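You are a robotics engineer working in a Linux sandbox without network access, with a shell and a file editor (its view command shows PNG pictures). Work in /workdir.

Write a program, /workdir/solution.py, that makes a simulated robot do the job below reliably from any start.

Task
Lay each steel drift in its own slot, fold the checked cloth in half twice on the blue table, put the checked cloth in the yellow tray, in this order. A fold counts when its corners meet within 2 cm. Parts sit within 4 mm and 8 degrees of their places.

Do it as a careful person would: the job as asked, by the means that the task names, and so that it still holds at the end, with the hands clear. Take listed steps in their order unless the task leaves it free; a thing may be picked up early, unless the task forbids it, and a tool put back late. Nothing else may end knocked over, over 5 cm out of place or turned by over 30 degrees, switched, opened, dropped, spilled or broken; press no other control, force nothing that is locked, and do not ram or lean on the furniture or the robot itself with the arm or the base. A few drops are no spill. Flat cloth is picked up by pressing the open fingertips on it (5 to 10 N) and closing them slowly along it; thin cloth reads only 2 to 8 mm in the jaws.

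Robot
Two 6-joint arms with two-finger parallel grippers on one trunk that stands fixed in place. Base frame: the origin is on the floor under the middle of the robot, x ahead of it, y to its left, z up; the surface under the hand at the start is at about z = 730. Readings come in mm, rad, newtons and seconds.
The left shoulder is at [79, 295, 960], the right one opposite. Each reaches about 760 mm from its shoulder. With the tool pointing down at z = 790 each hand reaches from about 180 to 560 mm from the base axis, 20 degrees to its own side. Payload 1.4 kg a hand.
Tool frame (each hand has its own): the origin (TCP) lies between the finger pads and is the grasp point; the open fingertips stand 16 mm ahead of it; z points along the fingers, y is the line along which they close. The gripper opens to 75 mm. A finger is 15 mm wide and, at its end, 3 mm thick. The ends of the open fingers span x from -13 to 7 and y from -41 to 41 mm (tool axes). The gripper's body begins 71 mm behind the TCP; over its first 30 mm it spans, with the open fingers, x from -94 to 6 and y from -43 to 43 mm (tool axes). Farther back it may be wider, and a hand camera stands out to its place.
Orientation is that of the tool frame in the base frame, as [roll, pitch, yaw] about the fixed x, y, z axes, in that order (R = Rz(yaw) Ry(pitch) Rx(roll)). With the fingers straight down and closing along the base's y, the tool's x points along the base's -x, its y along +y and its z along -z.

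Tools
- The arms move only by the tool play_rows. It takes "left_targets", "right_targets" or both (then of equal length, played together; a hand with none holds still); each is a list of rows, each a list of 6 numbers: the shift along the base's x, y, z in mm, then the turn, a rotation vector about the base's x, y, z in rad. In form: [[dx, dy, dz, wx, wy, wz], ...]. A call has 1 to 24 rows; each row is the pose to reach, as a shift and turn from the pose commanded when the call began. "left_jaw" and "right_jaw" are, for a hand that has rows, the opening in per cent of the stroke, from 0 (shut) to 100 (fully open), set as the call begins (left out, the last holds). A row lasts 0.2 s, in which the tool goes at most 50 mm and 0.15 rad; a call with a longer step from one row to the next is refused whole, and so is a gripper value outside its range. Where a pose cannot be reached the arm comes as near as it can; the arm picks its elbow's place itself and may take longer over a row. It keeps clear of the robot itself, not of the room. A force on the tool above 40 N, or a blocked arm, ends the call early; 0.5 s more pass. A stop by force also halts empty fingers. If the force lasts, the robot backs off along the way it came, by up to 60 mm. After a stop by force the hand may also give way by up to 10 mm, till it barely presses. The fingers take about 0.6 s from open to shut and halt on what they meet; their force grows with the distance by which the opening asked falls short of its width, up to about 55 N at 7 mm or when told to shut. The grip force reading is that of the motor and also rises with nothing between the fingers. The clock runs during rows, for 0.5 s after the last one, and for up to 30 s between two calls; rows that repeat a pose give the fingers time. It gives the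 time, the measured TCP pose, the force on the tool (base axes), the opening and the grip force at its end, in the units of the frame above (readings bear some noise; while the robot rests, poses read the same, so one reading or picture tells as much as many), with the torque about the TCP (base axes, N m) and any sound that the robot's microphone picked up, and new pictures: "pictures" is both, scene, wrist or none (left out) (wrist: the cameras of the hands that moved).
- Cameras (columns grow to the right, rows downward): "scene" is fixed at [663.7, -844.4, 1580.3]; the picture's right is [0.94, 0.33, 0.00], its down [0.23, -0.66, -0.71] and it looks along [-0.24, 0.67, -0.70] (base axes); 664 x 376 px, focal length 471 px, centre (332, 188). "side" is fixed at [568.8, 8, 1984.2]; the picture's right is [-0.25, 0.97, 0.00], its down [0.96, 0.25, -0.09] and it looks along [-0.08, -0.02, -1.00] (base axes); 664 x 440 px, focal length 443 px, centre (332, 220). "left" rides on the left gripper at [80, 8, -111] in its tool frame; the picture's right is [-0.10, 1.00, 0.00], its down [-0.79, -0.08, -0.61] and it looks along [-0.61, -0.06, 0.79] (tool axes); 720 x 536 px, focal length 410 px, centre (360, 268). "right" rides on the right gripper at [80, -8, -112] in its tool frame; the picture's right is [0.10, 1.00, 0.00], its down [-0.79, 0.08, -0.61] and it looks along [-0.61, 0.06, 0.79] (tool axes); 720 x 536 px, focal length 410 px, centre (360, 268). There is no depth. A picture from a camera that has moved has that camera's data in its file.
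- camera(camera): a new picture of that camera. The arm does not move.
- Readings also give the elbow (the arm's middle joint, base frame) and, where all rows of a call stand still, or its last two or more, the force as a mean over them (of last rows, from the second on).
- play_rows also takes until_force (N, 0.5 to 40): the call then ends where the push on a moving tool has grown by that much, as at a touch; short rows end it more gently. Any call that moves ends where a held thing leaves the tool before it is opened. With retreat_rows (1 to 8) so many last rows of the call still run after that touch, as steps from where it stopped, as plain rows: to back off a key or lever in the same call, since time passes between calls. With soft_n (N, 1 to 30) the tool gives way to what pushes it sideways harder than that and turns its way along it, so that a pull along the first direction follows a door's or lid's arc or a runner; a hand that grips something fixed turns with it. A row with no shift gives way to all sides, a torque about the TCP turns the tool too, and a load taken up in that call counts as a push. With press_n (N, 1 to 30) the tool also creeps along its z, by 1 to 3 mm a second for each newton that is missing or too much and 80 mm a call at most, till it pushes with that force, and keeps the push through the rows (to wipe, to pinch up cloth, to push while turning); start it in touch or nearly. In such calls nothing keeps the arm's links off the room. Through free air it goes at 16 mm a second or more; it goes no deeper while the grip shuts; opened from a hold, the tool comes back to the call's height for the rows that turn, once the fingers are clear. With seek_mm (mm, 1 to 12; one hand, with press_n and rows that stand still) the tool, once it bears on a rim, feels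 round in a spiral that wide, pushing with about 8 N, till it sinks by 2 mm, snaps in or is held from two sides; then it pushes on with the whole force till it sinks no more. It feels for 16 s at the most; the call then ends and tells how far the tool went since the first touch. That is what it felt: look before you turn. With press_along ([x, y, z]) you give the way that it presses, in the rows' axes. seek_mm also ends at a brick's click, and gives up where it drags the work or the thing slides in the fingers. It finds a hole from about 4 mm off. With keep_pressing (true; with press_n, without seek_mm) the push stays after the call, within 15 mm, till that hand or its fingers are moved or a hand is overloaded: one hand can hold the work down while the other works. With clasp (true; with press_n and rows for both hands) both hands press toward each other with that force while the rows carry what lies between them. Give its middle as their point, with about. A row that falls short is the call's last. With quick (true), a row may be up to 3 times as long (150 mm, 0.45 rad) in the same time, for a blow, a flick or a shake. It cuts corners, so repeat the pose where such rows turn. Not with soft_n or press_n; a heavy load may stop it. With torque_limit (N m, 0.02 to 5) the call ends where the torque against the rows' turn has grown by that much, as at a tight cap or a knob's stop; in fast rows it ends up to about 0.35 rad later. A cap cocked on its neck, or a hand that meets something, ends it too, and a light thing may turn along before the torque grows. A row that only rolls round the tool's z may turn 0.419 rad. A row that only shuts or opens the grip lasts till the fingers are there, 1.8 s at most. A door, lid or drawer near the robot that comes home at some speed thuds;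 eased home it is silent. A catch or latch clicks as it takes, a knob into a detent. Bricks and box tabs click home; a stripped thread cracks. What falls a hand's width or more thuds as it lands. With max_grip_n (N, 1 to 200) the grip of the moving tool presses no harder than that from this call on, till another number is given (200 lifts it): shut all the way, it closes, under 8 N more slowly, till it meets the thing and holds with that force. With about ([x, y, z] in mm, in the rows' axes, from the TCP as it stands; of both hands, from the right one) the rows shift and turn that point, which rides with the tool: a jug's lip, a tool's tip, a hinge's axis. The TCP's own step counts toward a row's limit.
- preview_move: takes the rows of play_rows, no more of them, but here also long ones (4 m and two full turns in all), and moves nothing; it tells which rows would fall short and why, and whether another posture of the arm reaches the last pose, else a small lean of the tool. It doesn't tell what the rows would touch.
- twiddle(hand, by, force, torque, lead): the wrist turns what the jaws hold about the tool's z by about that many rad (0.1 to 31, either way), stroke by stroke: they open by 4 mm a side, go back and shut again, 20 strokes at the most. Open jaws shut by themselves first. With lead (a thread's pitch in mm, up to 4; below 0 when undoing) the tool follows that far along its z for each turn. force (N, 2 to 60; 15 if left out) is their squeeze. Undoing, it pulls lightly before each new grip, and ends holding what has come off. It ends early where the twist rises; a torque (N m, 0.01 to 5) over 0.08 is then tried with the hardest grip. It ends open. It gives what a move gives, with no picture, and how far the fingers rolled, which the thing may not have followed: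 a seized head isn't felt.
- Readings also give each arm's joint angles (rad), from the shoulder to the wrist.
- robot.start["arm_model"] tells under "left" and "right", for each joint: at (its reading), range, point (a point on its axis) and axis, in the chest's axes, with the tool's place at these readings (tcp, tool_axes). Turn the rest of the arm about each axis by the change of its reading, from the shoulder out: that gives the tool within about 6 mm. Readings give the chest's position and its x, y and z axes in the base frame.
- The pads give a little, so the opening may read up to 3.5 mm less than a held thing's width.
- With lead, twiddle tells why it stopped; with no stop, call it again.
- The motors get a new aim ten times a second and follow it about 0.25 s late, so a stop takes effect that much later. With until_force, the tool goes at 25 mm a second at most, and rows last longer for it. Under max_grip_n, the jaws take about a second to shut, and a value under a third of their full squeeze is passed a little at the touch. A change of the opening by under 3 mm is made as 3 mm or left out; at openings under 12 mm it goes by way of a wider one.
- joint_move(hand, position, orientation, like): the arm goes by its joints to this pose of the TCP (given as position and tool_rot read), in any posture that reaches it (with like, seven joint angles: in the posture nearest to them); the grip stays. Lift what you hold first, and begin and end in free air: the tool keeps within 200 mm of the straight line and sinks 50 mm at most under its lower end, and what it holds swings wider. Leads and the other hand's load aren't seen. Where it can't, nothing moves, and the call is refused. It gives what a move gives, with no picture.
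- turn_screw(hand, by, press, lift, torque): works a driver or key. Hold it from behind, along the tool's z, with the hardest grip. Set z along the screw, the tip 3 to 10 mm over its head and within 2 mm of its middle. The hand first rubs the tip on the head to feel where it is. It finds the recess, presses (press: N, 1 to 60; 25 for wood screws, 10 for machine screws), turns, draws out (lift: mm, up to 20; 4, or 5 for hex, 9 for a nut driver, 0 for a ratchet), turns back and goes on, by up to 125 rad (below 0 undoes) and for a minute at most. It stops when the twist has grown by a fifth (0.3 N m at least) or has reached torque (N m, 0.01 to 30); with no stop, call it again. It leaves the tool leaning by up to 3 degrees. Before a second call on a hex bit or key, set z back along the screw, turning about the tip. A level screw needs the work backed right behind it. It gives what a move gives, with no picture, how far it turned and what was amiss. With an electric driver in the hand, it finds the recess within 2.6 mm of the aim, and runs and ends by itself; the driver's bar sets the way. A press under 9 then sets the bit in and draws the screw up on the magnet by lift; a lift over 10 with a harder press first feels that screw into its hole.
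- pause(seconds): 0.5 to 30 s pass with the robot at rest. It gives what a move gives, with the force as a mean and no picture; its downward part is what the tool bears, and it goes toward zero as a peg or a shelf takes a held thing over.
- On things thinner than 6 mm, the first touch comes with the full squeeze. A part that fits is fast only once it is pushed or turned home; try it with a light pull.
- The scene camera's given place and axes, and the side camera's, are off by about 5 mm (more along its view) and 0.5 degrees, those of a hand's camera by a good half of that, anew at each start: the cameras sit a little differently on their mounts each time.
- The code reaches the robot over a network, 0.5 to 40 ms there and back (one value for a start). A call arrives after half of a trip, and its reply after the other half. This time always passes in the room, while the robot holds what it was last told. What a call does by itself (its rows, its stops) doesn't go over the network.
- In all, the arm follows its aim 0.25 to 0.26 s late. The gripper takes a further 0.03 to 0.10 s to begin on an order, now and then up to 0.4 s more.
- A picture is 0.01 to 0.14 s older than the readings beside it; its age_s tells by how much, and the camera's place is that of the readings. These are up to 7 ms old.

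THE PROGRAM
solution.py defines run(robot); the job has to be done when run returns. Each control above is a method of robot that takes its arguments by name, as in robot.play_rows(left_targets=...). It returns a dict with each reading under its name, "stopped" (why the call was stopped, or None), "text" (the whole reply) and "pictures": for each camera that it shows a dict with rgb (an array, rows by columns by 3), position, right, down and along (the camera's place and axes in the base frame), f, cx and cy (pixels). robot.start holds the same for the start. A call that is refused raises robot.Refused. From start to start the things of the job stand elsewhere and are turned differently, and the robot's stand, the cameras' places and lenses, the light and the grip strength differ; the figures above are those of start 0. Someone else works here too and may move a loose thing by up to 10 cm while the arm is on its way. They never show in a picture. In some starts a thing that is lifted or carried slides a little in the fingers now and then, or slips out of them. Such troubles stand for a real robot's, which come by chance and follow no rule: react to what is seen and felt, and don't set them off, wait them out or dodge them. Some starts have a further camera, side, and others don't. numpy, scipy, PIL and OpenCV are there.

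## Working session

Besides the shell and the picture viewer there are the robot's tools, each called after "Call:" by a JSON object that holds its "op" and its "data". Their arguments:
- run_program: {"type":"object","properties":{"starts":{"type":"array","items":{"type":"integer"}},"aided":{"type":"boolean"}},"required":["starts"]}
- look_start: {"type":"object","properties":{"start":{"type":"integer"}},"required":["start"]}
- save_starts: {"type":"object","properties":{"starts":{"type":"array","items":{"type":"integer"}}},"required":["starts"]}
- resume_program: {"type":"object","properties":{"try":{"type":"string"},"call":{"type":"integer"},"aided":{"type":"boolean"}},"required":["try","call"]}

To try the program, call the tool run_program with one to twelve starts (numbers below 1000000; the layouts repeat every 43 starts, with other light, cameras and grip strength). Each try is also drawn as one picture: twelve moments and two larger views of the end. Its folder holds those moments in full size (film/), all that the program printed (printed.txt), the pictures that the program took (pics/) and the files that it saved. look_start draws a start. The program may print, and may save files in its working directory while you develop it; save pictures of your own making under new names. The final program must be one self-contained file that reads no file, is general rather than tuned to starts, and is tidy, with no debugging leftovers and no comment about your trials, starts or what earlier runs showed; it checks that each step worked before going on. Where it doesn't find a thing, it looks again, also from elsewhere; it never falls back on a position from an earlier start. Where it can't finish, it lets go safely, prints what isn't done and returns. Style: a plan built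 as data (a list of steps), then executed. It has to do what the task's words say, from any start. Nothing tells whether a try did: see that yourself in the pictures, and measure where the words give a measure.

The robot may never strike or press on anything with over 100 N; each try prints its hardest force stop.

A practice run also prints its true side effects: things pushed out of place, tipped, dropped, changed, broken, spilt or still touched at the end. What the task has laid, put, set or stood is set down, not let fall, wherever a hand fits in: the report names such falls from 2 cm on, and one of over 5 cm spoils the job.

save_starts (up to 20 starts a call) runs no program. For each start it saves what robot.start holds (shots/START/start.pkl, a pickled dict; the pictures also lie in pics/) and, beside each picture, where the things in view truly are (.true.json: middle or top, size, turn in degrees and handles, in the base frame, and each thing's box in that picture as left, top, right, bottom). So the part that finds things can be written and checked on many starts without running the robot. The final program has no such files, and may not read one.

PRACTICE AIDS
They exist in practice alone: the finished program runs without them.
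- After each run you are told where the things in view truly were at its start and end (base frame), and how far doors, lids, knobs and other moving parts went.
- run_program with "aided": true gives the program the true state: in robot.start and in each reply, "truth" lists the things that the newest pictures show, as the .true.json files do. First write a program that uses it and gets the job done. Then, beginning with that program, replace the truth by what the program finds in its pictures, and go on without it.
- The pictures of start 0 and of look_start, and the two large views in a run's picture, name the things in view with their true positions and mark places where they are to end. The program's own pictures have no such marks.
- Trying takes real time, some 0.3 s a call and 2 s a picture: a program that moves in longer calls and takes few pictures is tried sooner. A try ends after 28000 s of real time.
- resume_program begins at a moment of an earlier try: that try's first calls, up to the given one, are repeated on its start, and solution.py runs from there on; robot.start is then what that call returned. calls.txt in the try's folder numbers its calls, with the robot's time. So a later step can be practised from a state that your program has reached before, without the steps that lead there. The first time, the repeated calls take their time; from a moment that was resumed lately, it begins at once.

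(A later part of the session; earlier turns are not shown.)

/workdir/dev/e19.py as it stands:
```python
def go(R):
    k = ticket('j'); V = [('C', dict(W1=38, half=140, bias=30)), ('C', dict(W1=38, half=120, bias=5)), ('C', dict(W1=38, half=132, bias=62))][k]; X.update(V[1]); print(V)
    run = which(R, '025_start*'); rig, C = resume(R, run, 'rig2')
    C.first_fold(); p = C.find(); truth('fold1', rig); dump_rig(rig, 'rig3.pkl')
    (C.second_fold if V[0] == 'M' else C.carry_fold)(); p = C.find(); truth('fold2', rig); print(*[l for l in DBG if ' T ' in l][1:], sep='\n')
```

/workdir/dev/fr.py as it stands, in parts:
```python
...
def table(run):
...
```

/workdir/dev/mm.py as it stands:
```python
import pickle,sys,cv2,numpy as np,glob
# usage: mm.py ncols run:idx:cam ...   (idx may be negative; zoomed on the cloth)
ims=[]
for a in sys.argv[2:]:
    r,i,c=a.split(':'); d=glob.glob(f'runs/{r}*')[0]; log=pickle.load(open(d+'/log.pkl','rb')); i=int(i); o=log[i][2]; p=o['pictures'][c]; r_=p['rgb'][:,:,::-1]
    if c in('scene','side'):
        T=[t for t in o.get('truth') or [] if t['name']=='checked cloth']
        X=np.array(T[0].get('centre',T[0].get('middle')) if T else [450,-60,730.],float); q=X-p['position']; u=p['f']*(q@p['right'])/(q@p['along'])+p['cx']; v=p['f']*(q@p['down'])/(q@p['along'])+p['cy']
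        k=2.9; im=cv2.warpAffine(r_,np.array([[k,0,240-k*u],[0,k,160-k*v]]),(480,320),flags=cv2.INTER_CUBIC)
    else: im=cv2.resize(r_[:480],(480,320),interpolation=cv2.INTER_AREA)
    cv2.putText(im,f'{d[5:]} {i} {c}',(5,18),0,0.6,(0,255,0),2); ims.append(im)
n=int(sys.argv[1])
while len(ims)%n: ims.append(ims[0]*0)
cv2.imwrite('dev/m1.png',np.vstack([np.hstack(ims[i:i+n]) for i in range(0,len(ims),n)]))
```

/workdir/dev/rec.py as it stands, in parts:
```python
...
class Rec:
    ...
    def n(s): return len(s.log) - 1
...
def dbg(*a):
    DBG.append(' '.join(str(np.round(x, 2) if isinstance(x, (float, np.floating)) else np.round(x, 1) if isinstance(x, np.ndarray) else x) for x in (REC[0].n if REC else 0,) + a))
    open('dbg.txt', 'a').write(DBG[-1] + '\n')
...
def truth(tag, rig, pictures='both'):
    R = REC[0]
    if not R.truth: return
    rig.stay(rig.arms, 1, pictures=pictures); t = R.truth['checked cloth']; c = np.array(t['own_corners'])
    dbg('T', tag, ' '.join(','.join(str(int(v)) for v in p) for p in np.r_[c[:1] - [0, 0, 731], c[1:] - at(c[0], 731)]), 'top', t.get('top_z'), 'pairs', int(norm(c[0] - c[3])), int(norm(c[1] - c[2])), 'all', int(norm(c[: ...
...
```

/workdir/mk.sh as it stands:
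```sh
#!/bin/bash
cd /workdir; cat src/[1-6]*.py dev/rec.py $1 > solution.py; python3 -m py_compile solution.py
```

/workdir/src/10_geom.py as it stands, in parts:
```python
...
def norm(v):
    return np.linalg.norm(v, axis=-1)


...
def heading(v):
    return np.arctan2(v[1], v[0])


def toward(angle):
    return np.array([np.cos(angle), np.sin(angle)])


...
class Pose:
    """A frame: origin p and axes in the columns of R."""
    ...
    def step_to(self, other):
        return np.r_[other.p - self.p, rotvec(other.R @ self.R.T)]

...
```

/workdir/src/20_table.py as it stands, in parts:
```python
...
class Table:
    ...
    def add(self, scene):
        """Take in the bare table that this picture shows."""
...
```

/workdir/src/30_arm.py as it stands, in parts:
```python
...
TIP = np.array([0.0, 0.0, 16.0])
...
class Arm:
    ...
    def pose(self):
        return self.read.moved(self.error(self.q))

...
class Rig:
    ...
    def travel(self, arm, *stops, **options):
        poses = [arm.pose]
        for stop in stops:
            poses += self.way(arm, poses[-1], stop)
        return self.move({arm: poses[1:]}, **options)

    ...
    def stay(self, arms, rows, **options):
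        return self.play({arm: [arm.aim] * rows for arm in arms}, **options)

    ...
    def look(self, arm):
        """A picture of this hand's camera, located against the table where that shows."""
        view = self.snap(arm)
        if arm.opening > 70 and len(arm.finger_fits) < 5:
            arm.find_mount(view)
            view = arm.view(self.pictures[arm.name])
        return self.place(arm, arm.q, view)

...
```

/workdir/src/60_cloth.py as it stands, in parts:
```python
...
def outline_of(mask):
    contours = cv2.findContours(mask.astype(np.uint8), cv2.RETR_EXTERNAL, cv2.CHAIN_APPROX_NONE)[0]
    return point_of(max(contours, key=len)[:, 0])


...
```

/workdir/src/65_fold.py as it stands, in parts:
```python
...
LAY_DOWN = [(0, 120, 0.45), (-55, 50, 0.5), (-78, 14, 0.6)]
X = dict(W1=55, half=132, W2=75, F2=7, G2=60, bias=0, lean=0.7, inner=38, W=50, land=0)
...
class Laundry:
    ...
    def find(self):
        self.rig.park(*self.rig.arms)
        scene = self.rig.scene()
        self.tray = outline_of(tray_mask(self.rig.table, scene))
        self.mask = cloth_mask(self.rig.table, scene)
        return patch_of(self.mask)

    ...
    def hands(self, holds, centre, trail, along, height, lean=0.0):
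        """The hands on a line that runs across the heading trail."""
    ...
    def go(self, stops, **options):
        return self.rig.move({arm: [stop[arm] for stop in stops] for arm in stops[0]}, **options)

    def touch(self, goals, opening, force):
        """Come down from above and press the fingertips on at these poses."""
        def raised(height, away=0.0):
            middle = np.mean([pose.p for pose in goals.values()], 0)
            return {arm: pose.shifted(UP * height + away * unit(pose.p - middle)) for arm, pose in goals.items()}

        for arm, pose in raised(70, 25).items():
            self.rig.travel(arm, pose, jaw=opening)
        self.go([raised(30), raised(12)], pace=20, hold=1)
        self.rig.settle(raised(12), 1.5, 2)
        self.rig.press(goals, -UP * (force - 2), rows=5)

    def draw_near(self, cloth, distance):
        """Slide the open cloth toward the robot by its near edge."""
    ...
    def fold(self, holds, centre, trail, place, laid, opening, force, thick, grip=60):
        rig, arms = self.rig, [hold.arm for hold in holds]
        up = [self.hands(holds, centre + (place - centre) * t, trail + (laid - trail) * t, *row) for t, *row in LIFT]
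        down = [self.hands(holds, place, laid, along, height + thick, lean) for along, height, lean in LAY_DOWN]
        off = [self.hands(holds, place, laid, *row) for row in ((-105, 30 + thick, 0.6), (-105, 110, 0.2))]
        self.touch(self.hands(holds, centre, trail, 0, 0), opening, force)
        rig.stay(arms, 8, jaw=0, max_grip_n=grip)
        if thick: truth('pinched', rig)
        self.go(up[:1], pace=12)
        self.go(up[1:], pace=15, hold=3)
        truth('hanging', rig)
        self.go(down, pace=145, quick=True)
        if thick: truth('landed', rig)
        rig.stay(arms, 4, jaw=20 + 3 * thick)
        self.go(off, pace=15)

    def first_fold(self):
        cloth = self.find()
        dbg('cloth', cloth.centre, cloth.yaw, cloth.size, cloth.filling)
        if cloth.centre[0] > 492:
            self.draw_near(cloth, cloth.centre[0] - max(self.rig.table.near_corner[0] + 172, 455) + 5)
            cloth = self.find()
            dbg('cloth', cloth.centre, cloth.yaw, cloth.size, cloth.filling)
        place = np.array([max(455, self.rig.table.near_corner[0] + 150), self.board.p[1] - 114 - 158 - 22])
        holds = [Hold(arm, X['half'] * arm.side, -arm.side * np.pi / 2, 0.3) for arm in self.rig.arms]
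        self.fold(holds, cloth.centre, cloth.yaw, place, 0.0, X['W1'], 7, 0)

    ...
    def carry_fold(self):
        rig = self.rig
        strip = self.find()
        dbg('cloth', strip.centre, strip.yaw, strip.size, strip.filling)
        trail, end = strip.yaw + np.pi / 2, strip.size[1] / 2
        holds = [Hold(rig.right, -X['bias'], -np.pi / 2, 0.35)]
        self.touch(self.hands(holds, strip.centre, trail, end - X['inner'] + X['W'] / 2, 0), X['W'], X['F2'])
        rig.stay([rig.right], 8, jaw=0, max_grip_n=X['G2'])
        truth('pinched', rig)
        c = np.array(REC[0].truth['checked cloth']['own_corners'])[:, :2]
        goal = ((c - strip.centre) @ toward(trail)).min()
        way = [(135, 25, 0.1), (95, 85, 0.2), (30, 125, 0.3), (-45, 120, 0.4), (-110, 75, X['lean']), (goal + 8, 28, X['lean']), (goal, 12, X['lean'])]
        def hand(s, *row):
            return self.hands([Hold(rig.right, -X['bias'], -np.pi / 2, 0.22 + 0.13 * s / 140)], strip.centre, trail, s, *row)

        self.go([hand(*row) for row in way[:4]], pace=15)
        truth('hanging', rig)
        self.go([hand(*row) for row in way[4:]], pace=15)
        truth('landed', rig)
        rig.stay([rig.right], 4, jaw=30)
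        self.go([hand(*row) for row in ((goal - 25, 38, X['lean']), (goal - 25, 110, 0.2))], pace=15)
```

```bash
cd /workdir; python3 - <<'E'
s=open('src/65_fold.py').read()
s=s.replace("""        up = [self.hands(holds,""","""        pinch = self.hands(holds, centre, trail, 0, 0)
        holds = [hold._replace(offset=hold.offset + X['pull'] * hold.arm.side * (len(holds) > 1)) for hold in holds]
        up = [self.hands(holds,""")
s=s.replace("self.touch(self.hands(holds, centre, trail, 0, 0), opening, force)","self.touch(pinch, opening, force)")
s=s.replace("""        rig.stay(arms, 4, jaw=20 + 3 * thick)""","""        self.go([self.hands(loose, place, laid, *LAY_DOWN[-1])])
        rig.stay(arms, 4, jaw=20 + 3 * thick)""")
s=s.replace("        holds = [hold._replace(","        loose, holds = holds, [hold._replace(").replace("off = [self.hands(holds,","off = [self.hands(loose,")
s=s.replace("cloth.yaw, place, 0.0,","cloth.yaw, place, 0.3,").replace("W1=55,","W1=55, pull=12, short=38,").replace("114 - 158 - 22","114 - 158 - 25")
s=s.replace("""        goal = ((c - strip.centre) @ toward(trail)).min()
""","""        tip = rig.right.pose(TIP)[:2]
        low = c[np.argsort(c @ toward(trail))[:2]].mean(0)
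        side = low - toward(strip.yaw) * (79 - X['bias'])
        trail = heading(tip - side)
        strip = strip._replace(centre=side + 157 * toward(trail) - X['bias'] * toward(trail - np.pi / 2))
        goal = X['short'] - 157
""")
s=s.replace("way = [(135, 25, 0.1), (95, 85, 0.2), (30, 125, 0.3), (-45, 120, 0.4), (-110, 75, X['lean']), (goal + 8, 28, X['lean']), (goal, 12, X['lean'])]",
"way = [(112, 25, 0.1), (85, 75, 0.15), (35, 110, 0.2), (-35, 108, X['lean'] / 2), (-90, 68, X['lean']), (goal + 6, 28, X['lean']), (goal, 12, X['lean'])]")
s=s.replace("for row in ((goal - 25, 38, X['lean']), (goal - 25, 110, 0.2))]","for row in ((goal - 55, 14, X['lean']), (goal - 60, 60, X['lean']), (goal - 40, 120, 0.2))]")
open('src/65_fold.py','w').write(s)
E
sed -i "s/k = ticket('j'); V = .*\]\[k\];/k = ticket('k'); V = [('C', dict(bias=0)), ('C', dict(W1=38, bias=20)), ('C', dict(W1=70, bias=10, inner=28, W=42, short=28))][k];/" dev/e19.py; ./mk.sh dev/e19.py
```

```text
(no output)
```

Call:
{"op": "resume_program", "data": {"try": "025_start0", "call": 157, "aided": true}}

```text
start 0: the program ran to its end; ended at 344 s after 43 calls; force stops 0; side effects: none; picture: runs/045_start0/film.png
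truly, at the start (base frame, mm): long drift middle [384.0, 187.0, 738.0], turned 103.0 degrees; medium drift middle [362.0, 377.0, 738.0], turned -97.0 degrees; short drift middle [303.0, 168.0, 738.0], turned 123.0 degrees; stubby drift middle [432.0, 330.0, 738.0], turned -136.0 degrees; tiny drift middle [458.0, 145.0, 738.0], turned -45.0 degrees; checked cloth middle [493.0, -95.0, 731.0], its own corners [[316.0, 38.0, 731.0], [361.0, -270.0, 731.0], [673.0, -228.0, 731.0], [628.0, 84.0, 731.0]], 100% lying open; blue table top [545.0, -15.0, 730.0], turned -90.0 degrees; yellow tray top [422.0, -390.0, 734.0], turned -96.0 degrees; yellow tray middle [422.0, -390.0, 745.0], turned -96.0 degrees
truly, at the end (base frame, mm): long drift middle [579.0, 336.0, 754.0], turned -180.0 degrees; medium drift middle [579.0, 288.0, 754.0], turned -180.0 degrees; short drift middle [580.0, 240.0, 754.0], turned 180.0 degrees; stubby drift middle [579.0, 192.0, 754.0], turned 180.0 degrees; tiny drift middle [579.0, 145.0, 754.0], turned 0.0 degrees; checked cloth middle [449.0, -165.0, 737.0], its own corners [[523.0, -186.0, 737.0], [541.0, -212.0, 731.0], [551.0, -206.0, 733.0], [540.0, -216.0, 734.0]], 27% lying open; blue table top [545.0, -15.0, 730.0], turned -90.0 degrees; yellow tray top [422.0, -390.0, 734.0], turned -96.0 degrees; yellow tray middle [422.0, -390.0, 745.0], turned -96.0 degrees
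('C', {'bias': 0})
27 T fold1 465,94,0 69,-308,0 79,-304,2 -1,4,2 top 759.0 pairs 4 10 all 319 jaws 20.1 20.1
34 T pinched 439,105,0 91,-299,0 101,-294,2 0,4,1 top 755.0 pairs 4 11 all 316 jaws 20.1 2.5
36 T hanging 483,-57,99 48,-136,0 58,-131,2 -11,12,107 top 856.0 pairs 18 11 all 191 jaws 20.1 2.5
38 T landed 495,-141,38 36,-52,0 46,-47,3 4,-6,41 top 776.0 pairs 7 11 all 74 jaws 20.1 2.5
43 T fold2 523,-186,6 18,-26,0 28,-20,2 17,-30,3 top 764.0 pairs 34 11 all 34 jaws 20.1 30.4
```

Call:
{"op": "resume_program", "data": {"try": "025_start1", "call": 146, "aided": true}}

```text
start 1: the program ran to its end; ended at 334 s after 47 calls; force stops 0; side effects: none; picture: runs/046_start1/film.png
truly, at the start (base frame, mm): long drift middle [380.0, 444.0, 738.0], turned -85.0 degrees; medium drift middle [303.0, 175.0, 738.0], turned 106.0 degrees; short drift middle [384.0, 268.0, 738.0], turned -103.0 degrees; stubby drift middle [452.0, 263.0, 738.0], turned 90.0 degrees; tiny drift middle [380.0, 159.0, 738.0], turned 161.0 degrees; checked cloth middle [485.0, -35.0, 731.0], its own corners [[312.0, 103.0, 731.0], [350.0, -210.0, 731.0], [662.0, -173.0, 731.0], [625.0, 141.0, 731.0]], 100% lying open; blue table top [545.0, 35.0, 730.0], turned -90.0 degrees; yellow tray top [429.0, -353.0, 734.0], turned -86.0 degrees; yellow tray middle [429.0, -353.0, 745.0], turned -86.0 degrees
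truly, at the end (base frame, mm): long drift middle [579.0, 385.0, 754.0], turned -180.0 degrees; medium drift middle [579.0, 338.0, 754.0], turned 180.0 degrees; short drift middle [579.0, 290.0, 754.0], turned 0.0 degrees; stubby drift middle [579.0, 241.0, 754.0], turned 0.0 degrees; tiny drift middle [579.0, 193.0, 754.0], turned -179.0 degrees; checked cloth middle [468.0, -120.0, 734.0], its own corners [[555.0, -166.0, 736.0], [561.0, -173.0, 731.0], [563.0, -173.0, 733.0], [556.0, -173.0, 734.0]], 27% lying open; blue table top [545.0, 35.0, 730.0], turned -90.0 degrees; yellow tray top [429.0, -353.0, 734.0], turned -86.0 degrees; yellow tray middle [429.0, -353.0, 745.0], turned -86.0 degrees
('C', {'W1': 38, 'bias': 20})
29 T fold1 452,161,0 96,-302,0 99,-302,2 0,1,2 top 736.0 pairs 2 3 all 318 jaws 20.4 20.4
38 T pinched 447,159,0 100,-285,0 102,-285,2 -7,6,12 top 757.0 pairs 15 2 all 310 jaws 20.4 6.8
40 T hanging 493,8,97 54,-134,0 56,-134,2 -2,2,108 top 851.0 pairs 11 2 all 182 jaws 20.4 6.5
42 T landed 512,-62,15 36,-63,0 39,-63,2 -2,-3,24 top 778.0 pairs 9 3 all 75 jaws 20.4 6.5
47 T fold2 555,-166,5 6,-7,0 8,-7,2 1,-7,3 top 748.0 pairs 7 2 all 11 jaws 20.4 30.3
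```

Call:
{"op": "resume_program", "data": {"try": "025_start14", "call": 140, "aided": true}}

```text
start 14: the program ran to its end; ended at 299 s after 35 calls; force stops 0; side effects: none; picture: runs/047_start14/film.png
truly, at the start (base frame, mm): long drift middle [292.0, 326.0, 738.0], turned -84.0 degrees; medium drift middle [240.0, 157.0, 738.0], turned -91.0 degrees; short drift middle [402.0, 254.0, 738.0], turned -83.0 degrees; stubby drift middle [400.0, 408.0, 738.0], turned 25.0 degrees; tiny drift middle [241.0, 299.0, 738.0], turned 101.0 degrees; checked cloth middle [441.0, -49.0, 731.0], its own corners [[266.0, 87.0, 731.0], [308.0, -225.0, 731.0], [619.0, -184.0, 731.0], [579.0, 128.0, 731.0]], 100% lying open; blue table top [495.0, 35.0, 730.0], turned -90.0 degrees; yellow tray top [374.0, -344.0, 734.0], turned -95.0 degrees; yellow tray middle [374.0, -344.0, 745.0], turned -95.0 degrees
truly, at the end (base frame, mm): long drift middle [529.0, 385.0, 754.0], turned 0.0 degrees; medium drift middle [529.0, 337.0, 754.0], turned 0.0 degrees; short drift middle [529.0, 290.0, 754.0], turned -1.0 degrees; stubby drift middle [529.0, 242.0, 754.0], turned 0.0 degrees; tiny drift middle [529.0, 193.0, 754.0], turned 0.0 degrees; checked cloth middle [465.0, -88.0, 738.0], its own corners [[533.0, 24.0, 731.0], [551.0, -161.0, 731.0], [564.0, -175.0, 732.0], [542.0, -158.0, 735.0]], 36% lying open; blue table top [495.0, 35.0, 730.0], turned -90.0 degrees; yellow tray top [374.0, -344.0, 734.0], turned -95.0 degrees; yellow tray middle [374.0, -344.0, 745.0], turned -95.0 degrees
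('C', {'W1': 70, 'bias': 10, 'inner': 28, 'W': 42, 'short': 28})
17 T fold1 441,152,0 93,-303,0 103,-318,1 28,-10,0 top 754.0 pairs 29 18 all 334 jaws 20.1 19.5
26 T pinched 433,172,0 106,-300,0 118,-314,1 32,-23,34 top 765.0 pairs 52 18 all 335 jaws 20.1 1.8
28 T hanging 486,114,6 59,-252,0 72,-266,1 -6,-185,93 top 847.0 pairs 204 19 all 275 jaws 20.1 1.8
30 T landed 531,43,0 14,-182,0 27,-196,1 6,-176,17 top 777.0 pairs 176 19 all 197 jaws 20.1 1.8
35 T fold2 533,24,0 18,-185,0 31,-199,1 9,-182,4 top 776.0 pairs 182 19 all 201 jaws 20.1 29.7
```

```bash
cd /workdir; grep -h 'T hang' runs/04[567]*/dbg.txt | grep -v 'jaws 20'; for r in 045 046 047; do grep 'T hang' runs/$r*/dbg.txt | head -1 | cut -d' ' -f1; done | tr '\n' ' '; python3 dev/mm.py 4 045:20:right 045:20:scene 045:27:scene 045:-1:scene 046:22:right 046:22:scene 046:38:right 046:40:scene 046:42:right 046:-1:scene 047:10:right 047:17:scene 2>&1 | tail -1
```

```text
20 T hanging 506,114,24 94,-300,44 110,-294,38 14,7,31 top 911.0 pairs 17 18 all 317 jaws 2.2 2.2
22 T hanging 498,174,22 88,-301,22 93,-300,21 12,5,28 top 905.0 pairs 14 5 all 315 jaws 2.4 2.4
10 T hanging 508,173,42 80,-306,43 116,-310,51 10,-18,33 top 911.0 pairs 22 37 all 331 jaws 3.0 3.6
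20 22 10 
```

View /workdir/dev/m1.png

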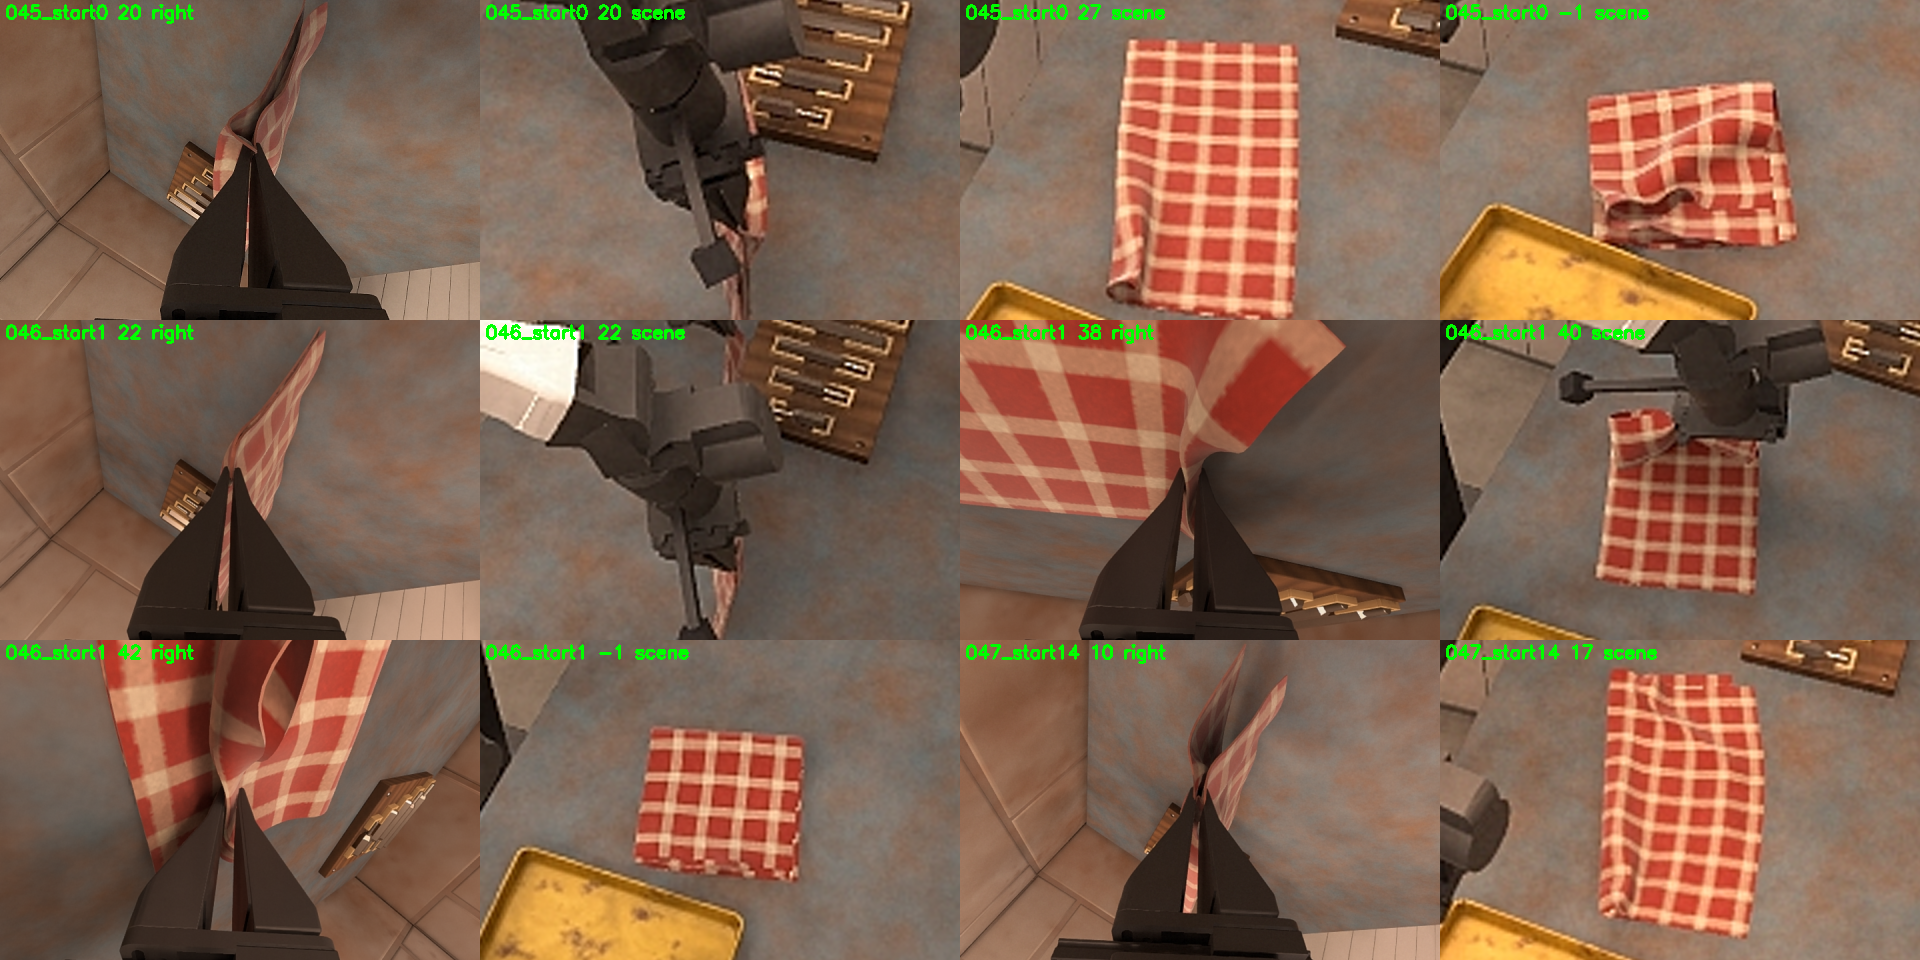

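```bash
cd /workdir; python3 - <<'E'
s=open('src/65_fold.py').read()
s=s.replace("""            self.rig.travel(arm, pose, jaw=opening)
""","""            self.rig.travel(arm, pose, jaw=opening)
            before = arm.pose
            view = self.rig.look(arm)
            step = before.step_to(arm.pose)
            dbg('L', arm.name, view.fix and view.fix.agreement, before.R.T @ before.step_to(arm.pose * Pose(TIP, np.eye(3)))[:3] - TIP, before.R.T @ step[3:] * 57.3)
""")
s=s.replace("        self.tray = outline_of(","        self.rig.table.add(scene)\n        self.tray = outline_of(")
s=s.replace("W1=55,","W1=38,").replace("bias=0,","bias=20,")
s=s.replace("if thick: truth('pinched', rig)","truth('pinched', rig)")
open('src/65_fold.py','w').write(s)
E
sed -i "s/k = ticket('k'); V = .*\]\[k\];/V = ('C', {});/; s/if ' T ' in l\]\[1:\]/if ' T ' in l or ' L ' in l]/; s/ print(V)//" dev/e19.py; ./mk.sh dev/e19.py; cat dev/e19.py
```

```text
def go(R):
    V = ('C', {}); X.update(V[1]);
    run = which(R, '025_start*'); rig, C = resume(R, run, 'rig2')
    C.first_fold(); p = C.find(); truth('fold1', rig); dump_rig(rig, 'rig3.pkl')
    (C.second_fold if V[0] == 'M' else C.carry_fold)(); p = C.find(); truth('fold2', rig); print(*[l for l in DBG if ' T ' in l or ' L ' in l], sep='\n')
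```

Call:
{"op": "resume_program", "data": {"try": "025_start0", "call": 157, "aided": true}}

```text
start 0: the program ran to its end; ended at 348 s after 50 calls; force stops 0; side effects: none; picture: runs/048_start0/film.png
truly, at the start (base frame, mm): long drift middle [384.0, 187.0, 738.0], turned 103.0 degrees; medium drift middle [362.0, 377.0, 738.0], turned -97.0 degrees; short drift middle [303.0, 168.0, 738.0], turned 123.0 degrees; stubby drift middle [432.0, 330.0, 738.0], turned -136.0 degrees; tiny drift middle [458.0, 145.0, 738.0], turned -45.0 degrees; checked cloth middle [493.0, -95.0, 731.0], its own corners [[316.0, 38.0, 731.0], [361.0, -270.0, 731.0], [673.0, -228.0, 731.0], [628.0, 84.0, 731.0]], 100% lying open; blue table top [545.0, -15.0, 730.0], turned -90.0 degrees; yellow tray top [422.0, -390.0, 734.0], turned -96.0 degrees; yellow tray middle [422.0, -390.0, 745.0], turned -96.0 degrees
truly, at the end (base frame, mm): long drift middle [579.0, 336.0, 754.0], turned -180.0 degrees; medium drift middle [579.0, 288.0, 754.0], turned -180.0 degrees; short drift middle [580.0, 240.0, 754.0], turned 180.0 degrees; stubby drift middle [579.0, 192.0, 754.0], turned 180.0 degrees; tiny drift middle [579.0, 145.0, 754.0], turned 0.0 degrees; checked cloth middle [404.0, 64.0, 737.0], its own corners [[409.0, 172.0, 743.0], [299.0, 11.0, 731.0], [578.0, -22.0, 731.0], [417.0, 174.0, 742.0]], 47% lying open; blue table top [545.0, -15.0, 730.0], turned -90.0 degrees; yellow tray top [422.0, -390.0, 734.0], turned -96.0 degrees; yellow tray middle [422.0, -390.0, 745.0], turned -96.0 degrees
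  STOP 23 stopped in row 5 (right hand): the held thing left the tool; the commanded pose is now the measured one
4 L left 0.96 [-0.9  1.1  0.3] [-0.1 -0.1 -0.2]
6 L right 0.97 [ 0.2 -0.8 -0.6] [-0.1 -0.1  0.1]
16 L left 0.97 [ 1.   0.9 -0.5] [-0.2  0.1 -0.2]
18 L right 0.98 [ 0.8 -0.6 -1.1] [ 0.2 -0.   0.1]
22 T pinched 302,48,0 33,-314,0 333,-276,0 267,36,0 top 746.0 pairs 269 302 all 432 jaws 2.2 0.6
25 T hanging 529,142,27 -194,-164,0 80,-229,0 -3,-16,23 top 904.0 pairs 16 281 all 281 jaws 2.2 0.3
32 T fold1 433,130,11 -104,-160,0 175,-187,0 10,1,18 top 771.0 pairs 12 280 all 280 jaws 20.1 20.1
36 L right 0.95 [-0.  -4.2  0.5] [0.3 0.1 0.1]
41 T pinched 413,140,17 -91,-163,0 189,-185,0 6,1,15 top 771.0 pairs 6 280 all 280 jaws 20.1 0.0
43 T hanging 409,172,12 -111,-160,0 167,-194,0 8,2,10 top 768.0 pairs 8 280 all 280 jaws 20.1 0.0
45 T landed 409,172,12 -111,-160,0 168,-194,0 8,2,10 top 768.0 pairs 8 281 all 281 jaws 20.1 0.0
50 T fold2 409,172,12 -110,-161,0 169,-194,0 8,2,11 top 768.0 pairs 8 280 all 280 jaws 20.1 30.1
```

Call:
{"op": "resume_program", "data": {"try": "025_start12", "call": 153, "aided": true}}

```text
start 12: the program ran to its end; ended at 403 s after 53 calls; force stops 0; side effects: none; picture: runs/049_start12/film.png
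truly, at the start (base frame, mm): long drift middle [437.0, 168.0, 738.0], turned -92.0 degrees; medium drift middle [354.0, 342.0, 738.0], turned -85.0 degrees; short drift middle [444.0, 367.0, 738.0], turned -108.0 degrees; stubby drift middle [500.0, 348.0, 738.0], turned 96.0 degrees; tiny drift middle [512.0, 120.0, 738.0], turned -132.0 degrees; checked cloth middle [602.0, -88.0, 731.0], its own corners [[433.0, 55.0, 731.0], [459.0, -252.0, 731.0], [774.0, -231.0, 731.0], [747.0, 83.0, 731.0]], 100% lying open; blue table top [595.0, -15.0, 730.0], turned -90.0 degrees; yellow tray top [562.0, -370.0, 734.0], turned -92.0 degrees; yellow tray middle [562.0, -370.0, 745.0], turned -92.0 degrees
truly, at the end (base frame, mm): long drift middle [629.0, 336.0, 754.0], turned 0.0 degrees; medium drift middle [629.0, 287.0, 754.0], turned -179.0 degrees; short drift middle [629.0, 240.0, 754.0], turned 180.0 degrees; stubby drift middle [629.0, 191.0, 754.0], turned 0.0 degrees; tiny drift middle [629.0, 144.0, 754.0], turned 0.0 degrees; checked cloth middle [491.0, -137.0, 735.0], its own corners [[541.0, 37.0, 740.0], [575.0, -235.0, 731.0], [575.0, -246.0, 732.0], [562.0, -210.0, 734.0]], 37% lying open; blue table top [595.0, -15.0, 730.0], turned -90.0 degrees; yellow tray top [562.0, -372.0, 734.0], turned -92.0 degrees; yellow tray middle [562.0, -372.0, 745.0], turned -92.0 degrees
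  STOP 29 stopped in row 1 (left hand): the held thing left the tool; the commanded pose is now the measured one
4 L left 0.92 [-0.4  0.2  0.1] [ 0.1 -0.1 -0.1]
6 L right 0.95 [ 0.  -0.7 -0.4] [ 0.  -0.   0.2]
16 L left 0.96 [ 1.8  2.1 -0.7] [-0.2  0.2 -0.2]
18 L right 0.97 [ 2.6 -0.1 -0.5] [ 0.1 -0.   0.1]
24 T pinched 337,58,0 41,-315,0 306,-293,0 277,25,0 top 750.0 pairs 278 265 all 423 jaws 1.8 2.1
27 T hanging 515,126,23 82,-299,22 101,-323,44 22,-23,18 top 906.0 pairs 32 37 all 339 jaws 1.8 2.1
34 T fold1 476,107,0 89,-304,0 82,-326,0 12,-15,2 top 761.0 pairs 19 23 all 336 jaws 20.1 20.1
38 L right 0.95 [-1.9 -3.1  0.9] [ 0.1 -0.   0.1]
44 T pinched 473,119,0 88,-303,0 87,-313,2 5,-27,29 top 760.0 pairs 39 10 all 324 jaws 20.1 1.5
46 T hanging 474,116,0 88,-301,0 87,-311,2 49,-200,118 top 849.0 pairs 237 10 all 322 jaws 20.1 1.5
48 T landed 520,83,9 45,-268,0 45,-278,2 30,-244,20 top 764.0 pairs 246 10 all 281 jaws 20.1 1.5
53 T fold2 541,37,9 34,-272,0 34,-283,1 21,-247,3 top 763.0 pairs 247 11 all 285 jaws 20.1 29.7
```

Call:
{"op": "resume_program", "data": {"try": "025_start37", "call": 177, "aided": true}}

```text
start 37: the program crashed; ended at 360 s after 24 calls; force stops 0; side effects: none; picture: runs/050_start37/film.png
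truly, at the start (base frame, mm): long drift middle [307.0, 204.0, 738.0], turned -99.0 degrees; medium drift middle [254.0, 330.0, 738.0], turned -92.0 degrees; short drift middle [357.0, 181.0, 738.0], turned -93.0 degrees; stubby drift middle [358.0, 428.0, 738.0], turned 146.0 degrees; tiny drift middle [397.0, 316.0, 738.0], turned -91.0 degrees; checked cloth middle [402.0, -37.0, 731.0], its own corners [[225.0, 96.0, 731.0], [272.0, -216.0, 731.0], [583.0, -170.0, 731.0], [536.0, 142.0, 731.0]], 100% lying open; blue table top [495.0, 35.0, 730.0], turned -90.0 degrees; yellow tray top [476.0, -342.0, 734.0], turned -84.0 degrees
truly, at the end (base frame, mm): long drift middle [529.0, 386.0, 754.0], turned 0.0 degrees; medium drift middle [529.0, 338.0, 754.0], turned 0.0 degrees; short drift middle [529.0, 291.0, 754.0], turned 0.0 degrees; stubby drift middle [529.0, 241.0, 754.0], turned 179.0 degrees; tiny drift middle [529.0, 195.0, 754.0], turned 0.0 degrees; checked cloth middle [444.0, -15.0, 733.0], its own corners [[466.0, 154.0, 731.0], [551.0, -150.0, 731.0], [558.0, -146.0, 732.0], [470.0, 161.0, 733.0]], 49% lying open; blue table top [495.0, 35.0, 730.0], turned -90.0 degrees; yellow tray top [476.0, -342.0, 734.0], turned -84.0 degrees; yellow tray middle [476.0, -342.0, 745.0], turned -84.0 degrees
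Traceback (most recent call last):
  File "solution.py", line 1495, in run
    try: go(R)
         ~~^^^
  File "solution.py", line 1527, in go
    (C.second_fold if V[0] == 'M' else C.carry_fold)(); p = C.find(); truth('fold2', rig); print(*[l for l in DBG if ' T ' in l or ' L ' in l], sep='\n')
    ~~~~~~~~~~~~~~~~~~~~~~~~~~~~~~~~~~~~~~~~~~~~~~~~^^
  File "solution.py", line 1423, in carry_fold
    self.touch(self.hands(holds, strip.centre, trail, end - X['inner'] + X['W'] / 2, 0), X['W'], X['F2'])
    ~~~~~~~~~~^^^^^^^^^^^^^^^^^^^^^^^^^^^^^^^^^^^^^^^^^^^^^^^^^^^^^^^^^^^^^^^^^^^^^^^^^^^^^^^^^^^^^^^^^^^
  File "solution.py", line 1363, in touch
    self.rig.travel(arm, pose, jaw=opening)
    ~~~~~~~~~~~~~~~^^^^^^^^^^^^^^^^^^^^^^^^
  File "solution.py", line 634, in travel
    poses += self.way(arm, poses[-1], stop)
             ~~~~~~~~^^^^^^^^^^^^^^^^^^^^^^
  File "solution.py", line 619, in way
    raise Trouble(f"a pose is out of the {arm.name} arm's reach")
<run_path>.Trouble: a pose is out of the right arm's reach
```

```bash
cd /workdir; cat dev/t31.py | head -20; python3 dev/t31.py 048_start0 19 23 right; python3 dev/t31.py 048_start0 19 23 left; grep -h ' T \|cloth' runs/050*/dbg.txt;  python3 dev/mm.py 3 048:18:right 048:22:right 048:22:left 049:24:right 049:24:left 049:27:left 2>&1 | tail -1
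```

```text
import pickle,sys,numpy as np
log=pickle.load(open(sys.argv[1]+'/log.pkl','rb')); a=sys.argv[4] if len(sys.argv)>4 else 'left'
for i in range(int(sys.argv[2]),int(sys.argv[3])+1):
    n,k,o=log[i]
    if a+'_position' in o: print(i,len(k.get(a+'_targets',[])),o[a+'_position'],np.round(o[a+'_tool_rot'],2).tolist(),o[a+'_ft_force'],o[a+'_gripper_width'],list(o['pictures']))
2 cloth [406.  -39.8] 0.12 [309.6 311.6] 1.01
12 T pinched 254,111,0 38,-317,0 308,-288,0 267,29,0 top 748.0 pairs 268 271 all 421 jaws 1.7 2.2
15 T hanging 515,174,24 82,-304,23 87,-301,23 8,7,29 top 905.0 pairs 11 5 all 319 jaws 1.7 2.2
22 T fold1 466,154,0 85,-304,0 92,-300,1 4,7,2 top 757.0 pairs 8 8 all 321 jaws 19.9 20.2
24 cloth [446.  -15.1] 0.27 [147.5 320.5] 1.0Traceback (most recent call last):
  File "/workdir/dev/t31.py", line 2, in <module>
    log=pickle.load(open(sys.argv[1]+'/log.pkl','rb')); a=sys.argv[4] if len(sys.argv)>4 else 'left'
                    ~~~~^^^^^^^^^^^^^^^^^^^^^^^^^^^^^
FileNotFoundError: [Errno 2] No such file or directory: '048_start0/log.pkl'
Traceback (most recent call last):
  File "/workdir/dev/t31.py", line 2, in <module>
    log=pickle.load(open(sys.argv[1]+'/log.pkl','rb')); a=sys.argv[4] if len(sys.argv)>4 else 'left'
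                    ~~~~^^^^^^^^^^^^^^^^^^^^^^^^^^^^^
FileNotFoundError: [Errno 2] No such file or directory: '048_start0/log.pkl'
```

View /workdir/dev/m1.png

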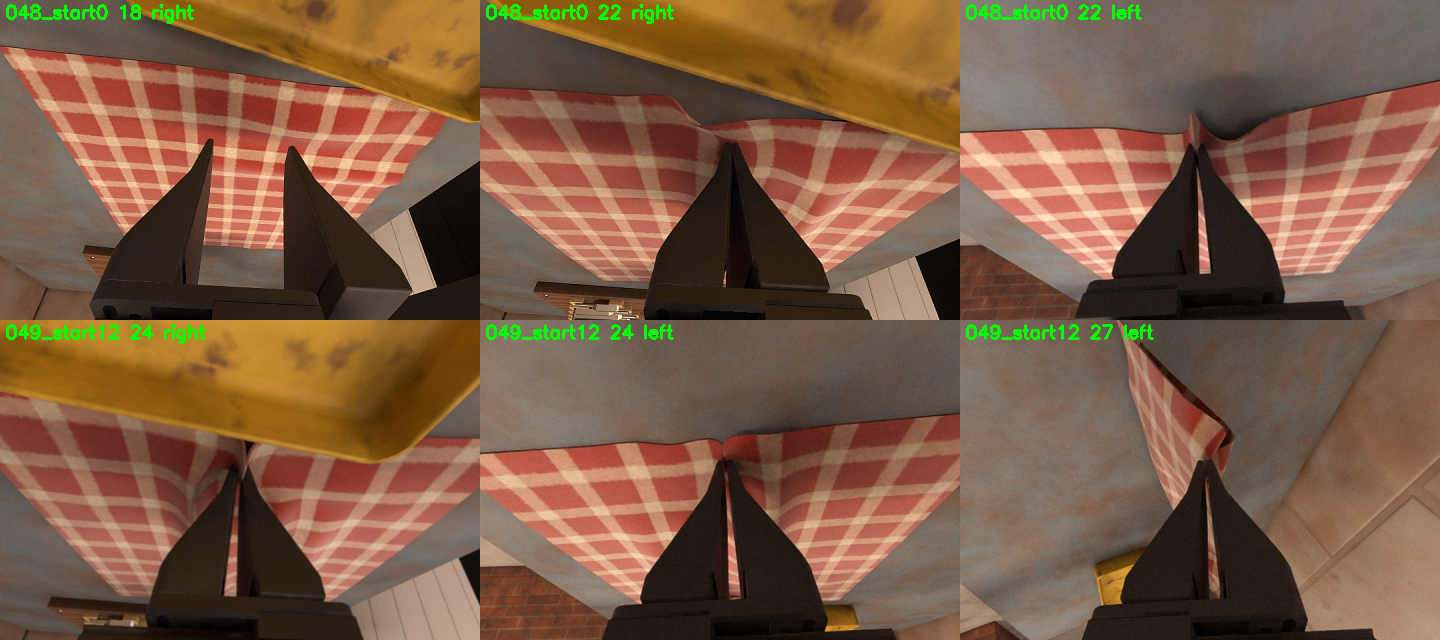

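```bash
mkdir -p /workdir/sim; cd /workdir/sim; cat > model.py <<'E'
import mujoco, numpy as np, time, cv2
from scipy.spatial.transform import Rotation as Ro
np.set_printoptions(suppress=True,precision=1,linewidth=200)
F=np.array([[-49.3,1.9,-34.9],[-5.2,0,15.6],[5.6,0,15.8],[-5.2,2.6,15.6],[6,2.6,15.8],[6.5,7.1,-12],[7,23.5,-53],[7,2.2,-53],[-49,15,-45]])-[0,0,16]
def xml(young=3e3,mass=.03,mu_t=.5,mu_c=.5,mu_f=1.,dt=.002,solver='CG',it=60,tray=None,damp=0,sr=.006):
    def mesh(n,s): return f'<mesh name="{n}" vertex="{" ".join(f"{v:.5f}" for v in (F*[1,s,1]/1000).ravel())}"/>'
    def hand(n):
        J=''.join(f'<joint name="{n}{i}" type="slide" axis="{a}" damping="{d}"/>' for i,(a,d) in enumerate((("1 0 0",45),("0 1 0",45),("0 0 1",45))))
        H=''.join(f'<joint name="{n}{i+3}" axis="{a}" damping="3" armature=".02"/>' for i,a in enumerate(("0 0 1","0 -1 0","0 0 1","0 -1 0")))
        f=''.join(f'<body quat="0 0 1 0" gravcomp="1"><joint name="{n}f{k}" type="slide" axis="0 {s} 0" damping="120" armature="1"/><geom type="mesh" mesh="f{k}" mass=".05" contype="2" conaffinity="5" priority="2" friction="{mu_f} .005 .0001" solref="{sr} 1" solimp=".95 .99 .001"/></body>' for k,s in ((0,1),(1,-1)))
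        return f'<body gravcomp="1"><inertial pos="0 0 0" mass="1.2" diaginertia=".003 .003 .003"/>{J}{H}{f}</body>'
    def act(n): return ''.join(f'<position joint="{n}{i}" kp="{400 if i<3 else 60}"/>' for i in range(7))+''.join(f'<position joint="{n}f{k}" kp="12000" forcerange="-50 50"/>' for k in (0,1))
    T=''
    if tray is not None:
        T=f'<body pos="{tray[0]/1e3} {tray[1]/1e3} 0">'+''.join(f'<geom type="box" size="{a} {b} {c}" pos="{x} {y} {c}" contype="1" conaffinity="6" priority="1" friction="{mu_t}" solref="{sr} 1"/>' for a,b,c,x,y in ((.1125,.1125,.002,0,0),(.0015,.1125,.015,.111,0),(.0015,.1125,.015,-.111,0),(.1125,.0015,.015,0,.111),(.1125,.0015,.015,0,-.111)))+'</body>'
    return f'''<mujoco><size memory="100M"/><option timestep="{dt}" solver="{solver}" iterations="{it}" tolerance="1e-7" integrator="implicitfast" cone="elliptic" impratio="3" jacobian="sparse" density="1.2" viscosity="{damp}"/>
<asset>{mesh("f0",1)}{mesh("f1",-1)}</asset><worldbody><geom type="plane" size="1 1 .1" contype="1" conaffinity="6" priority="1" friction="{mu_t}" solref="{sr} 1" solimp=".95 .99 .001"/>{hand("l")}{hand("r")}{T}
<flexcomp name="c" type="grid" count="17 17 1" spacing=".02 .02 .02" pos="0 0 .0012" radius=".001" dim="2" mass="{mass}"><edge equality="true" damping=".002" solref="{sr} 1" solimp=".95 .99 .001"/>
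<elasticity young="{young}" poisson="0" thickness=".002" elastic2d="bend"/><contact contype="4" conaffinity="7" selfcollide="auto" internal="false" friction="{mu_c}" solref="{sr} 1" solimp=".95 .99 .001"/></flexcomp></worldbody>
<equality><joint joint1="lf0" joint2="lf1"/><joint joint1="rf0" joint2="rf1"/></equality><actuator>{act("l")}{act("r")}</actuator></mujoco>'''
class Sim:
    # a hand's pose: x y z (mm, fingertips), trail, lean, yaw, tilt
    def __init__(s,**k):
        s.m=mujoco.MjModel.from_xml_string(xml(**k)); s.d=mujoco.MjData(s.m); s.aim=np.array([[0,400,200,0,0,0,0,50],[0,-400,200,0,0,0,0,50.]]); s.shots=[]; s.jump(0,s.aim[0][:7]); s.jump(1,s.aim[1][:7])
    def u(s,a): return np.c_[a[:,:3]/1e3,a[:,3:7],a[:,7]/2e3,a[:,7]/2e3].ravel()
    def jump(s,h,p,w=None):
        s.aim[h,:7]=p
        if w is not None: s.aim[h,7]=w
        s.d.qpos[9*h:9*h+9]=s.u(s.aim)[9*h:9*h+9]; s.d.qvel[9*h:9*h+9]=0; s.d.ctrl[:]=s.u(s.aim); mujoco.mj_forward(s.m,s.d)
    def go(s,l=None,r=None,t=None,w=None,v=75):
        b=s.aim.copy()
        for h,p in enumerate((l,r)):
            if p is not None: b[h,:7]=p
        if w is not None: b[:,7]=w
        t=t or max(.2,np.linalg.norm((b-s.aim)[:,:3],axis=1).max()/v,abs(b-s.aim)[:,3:7].max()/.65); n=int(t/s.m.opt.timestep/5)
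        for i in range(n): s.d.ctrl[:]=s.u(s.aim+(b-s.aim)*(i+1)/n); mujoco.mj_step(s.m,s.d,5)
        s.aim=b
    @property
    def P(s): return s.d.flexvert_xpos.reshape(17,17,3)*1e3
    @property
    def jaws(s): return np.array([s.d.qpos[7:9].sum(),s.d.qpos[16:18].sum()])*1e3
    def tip(s,h): return s.d.qpos[9*h:9*h+3]*1e3
    def put(s,P): s.d.qpos[18:]=(P.reshape(-1,3)/1e3-s.m.body_pos[-289:]).ravel(); s.d.qvel[:]=0; mujoco.mj_forward(s.m,s.d)
    def shot(s,tag='',az=-1.2,el=.6,k=.95):
        P=s.P; c=(P.reshape(-1,3).max(0)+P.reshape(-1,3).min(0))/2; e=np.array([np.cos(az)*np.cos(el),np.sin(az)*np.cos(el),np.sin(el)]); r=np.array([-np.sin(az),np.cos(az),0]); R=np.array([r,np.cross(r,e),e])*k
        im=np.full((260,380,3),90,np.uint8); T=[]
        for i in range(16):
            for j in range(16):
                q=P[[i,i+1,i+1,i],[j,j,j+1,j+1]]; n=np.cross(q[2]-q[0],q[3]-q[1]); n/=np.linalg.norm(n)+1e-9
                T.append((q,np.array((60,60,255) if n@e>0 else (255,170,90))*(.45+.55*abs(n@[.3,-.3,.9]))))
        for q,col in sorted(T,key=lambda t:t[0].mean(0)@e+30*(t[0].mean(0)[2]>0)*0+3*t[0].mean(0)[2]*(P[...,2].max()<60)):
            uv=(((q-c)@R.T)[:,:2]+[190,130]).astype(np.int32); cv2.fillPoly(im,[uv],col.tolist()); cv2.polylines(im,[uv],True,(col*.7).tolist())
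        for h in (0,1): cv2.circle(im,tuple((((s.tip(h)-c)@R.T)[:2]+[190,130]).astype(int).tolist()),3,(0,255,0),-1)
        cv2.putText(im,tag,(4,14),0,.45,(0,255,255)); s.shots.append(im)
def sheet(shots,n=5):
    shots=shots+[shots[0]*0]*(-len(shots)%n); cv2.imwrite('/workdir/dev/m1.png',np.vstack([np.hstack(shots[i:i+n]) for i in range(0,len(shots),n)]))
E
cat > a1.py <<'E'
from model import *
import sys
def fold1(s,W=38,pull=12,fast=True,e=0,half=132,shots=True):
    def H(x,z,lean,p=0): return [(x+e,k*(half+p),z,0,lean,-k*np.pi/2,.3) for k in (1,-1)]
    for h,p in enumerate(H(0,10,0)): s.jump(h,p,W)
    s.go(*H(0,-15,0),t=.6); s.go(t=.3); s.go(w=-7,t=1.); s.go(t=.2); j=s.jaws; s.shot(f'pinch {j}')
    s.go(*H(0,70,.1,pull),t=1.2); s.go(*H(30,165,.35,pull),t=1.); s.go(*H(100,165,.45,pull),t=1.); s.go(t=.8); s.shot(f'hang {s.jaws}'); hang=s.P[::16,::16].reshape(4,3)
    for x,z,l in ((0,120,.45),(-55,50,.5),(-78,14,.6)): s.go(*H(x,z,l,pull),t=.2 if fast else 1.3)
    s.go(t=.5); s.go(*H(-78,14,.6),t=.3); s.go(w=20,t=.5); s.go(*H(-105,30,.6)); s.go(*H(-105,110,.2),v=200); P=s.P
    s.shot('end'); return j,hang.round().astype(int).tolist(),np.linalg.norm(P[0,::16]-P[16,::16],axis=1),P[...,2].max().round()
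if __name__=='__main__':
    S=[]
    for y,fast in ((3e3,True),(2e4,False)):
        t=time.time(); s=Sim(young=y); print(y,*fold1(s,fast=fast),round(time.time()-t),round(s.d.time,1),s.d.warning.number.sum(),flush=True); S+=s.shots
    sheet(S,3)
E
timeout 550 python3 a1.py
```

```text
Traceback (most recent call last):
  File "/workdir/sim/a1.py", line 14, in <module>
    t=time.time(); s=Sim(young=y); print(y,*fold1(s,fast=fast),round(time.time()-t),round(s.d.time,1),s.d.warning.number.sum(),flush=True); S+=s.shots
                     ~~~^^^^^^^^^
  File "/workdir/sim/model.py", line 24, in __init__
    s.m=mujoco.MjModel.from_xml_string(xml(**k)); s.d=mujoco.MjData(s.m); s.aim=np.array([[0,400,200,0,0,0,0,50],[0,-400,200,0,0,0,0,50.]]); s.shots=[]; s.jump(0,s.aim[0][:7]); s.jump(1,s.aim[1][:7])
        ~~~~~~~~~~~~~~~~~~~~~~~~~~~~~~^^^^^^^^^^
ValueError: Error: more than 6 dofs in body ''
Element name '', id 1, line 2
```

```bash
cd /workdir/sim; python3 - <<'E'
s=open('model.py').read()
s=s.replace('''<inertial pos="0 0 0" mass="1.2" diaginertia=".003 .003 .003"/>{J}{H}{f}</body>''','''<inertial pos="0 0 0" mass=".6" diaginertia=".003 .003 .003"/>{J}<body gravcomp="1"><inertial pos="0 0 0" mass=".6" diaginertia=".003 .003 .003"/>{H}{f}</body></body>''')
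open('model.py','w').write(s)
E
timeout 550 python3 a1.py
```

```text
3000.0 [-6.6 -6.6] [[-165, -161, 0], [-165, 159, 1], [155, -159, 1], [154, 160, 1]] [319.  319.5] 1.0 13 9.0 0
20000.0 [-6.7 -6.6] [[-166, -160, 1], [-166, 159, 0], [154, -160, 1], [154, 160, 1]] [319.4 319.5] 1.0 15 12.3 0
```

```bash
cd /workdir/sim; python3 - <<'E'
s=open('model.py').read()
s=s.replace('solimp=".95 .99 .001"','solimp="{imp}"').replace('sr=.006)','sr=.005,imp=".99 .9999 .001")').replace('contype="2" conaffinity="5"','contype="2" conaffinity="7"')
open('model.py','w').write(s)
E
cat > a2.py <<'E'
from model import *
import sys
for k in eval(sys.argv[1]):
    t=time.time(); s=Sim(**k); W=46
    s.jump(1,(0,-132,10,0,0,np.pi/2,.3),W); s.go(r=(0,-132,-15,0,0,np.pi/2,.3),t=.5); s.go(t=.2); z=s.tip(1)[2]; s.go(w=-7,t=1.); s.go(t=.1); h=s.P[...,2].max(); j=s.jaws[1]
    s.go(r=(0,-132,60,0,0,np.pi/2,.3),t=.7); print(k,'z',round(z,1),'ridge',round(h,1),'jaw',round(j,1),'lifted',s.P[...,2].max().round(),round(time.time()-t),s.d.warning.number.sum(),flush=True)
E
(timeout 280 python3 a2.py "[dict(),dict(it=200),dict(mass=.1)]" &  timeout 280 python3 a2.py "[dict(solver='Newton',it=20),dict(solver='Newton',it=8,mass=.06,imp='.99 .999 .001')]"; wait)
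```

```text
{'solver': 'Newton', 'it': 20} z 1.6 ridge 1.5 jaw -0.0 lifted 2.0 49 0
{'solver': 'Newton', 'it': 8, 'mass': 0.06, 'imp': '.99 .999 .001'} z 1.6 ridge 1.6 jaw -0.0 lifted 3.0 47 0
{} z 25.4 ridge 668.6 jaw -8.7 lifted 206.0 107 1
{'it': 200} z 82.3 ridge 802.3 jaw -15.4 lifted 71280.0 134 1WARNING: Nan, Inf or huge value in QACC at DOF 18. The simulation is unstable. Time = 0.0300.

WARNING: Nan, Inf or huge value in QACC at DOF 151. The simulation is unstable. Time = 0.0480.

WARNING: Nan, Inf or huge value in QACC at DOF 18. The simulation is unstable. Time = 0.0300.
```

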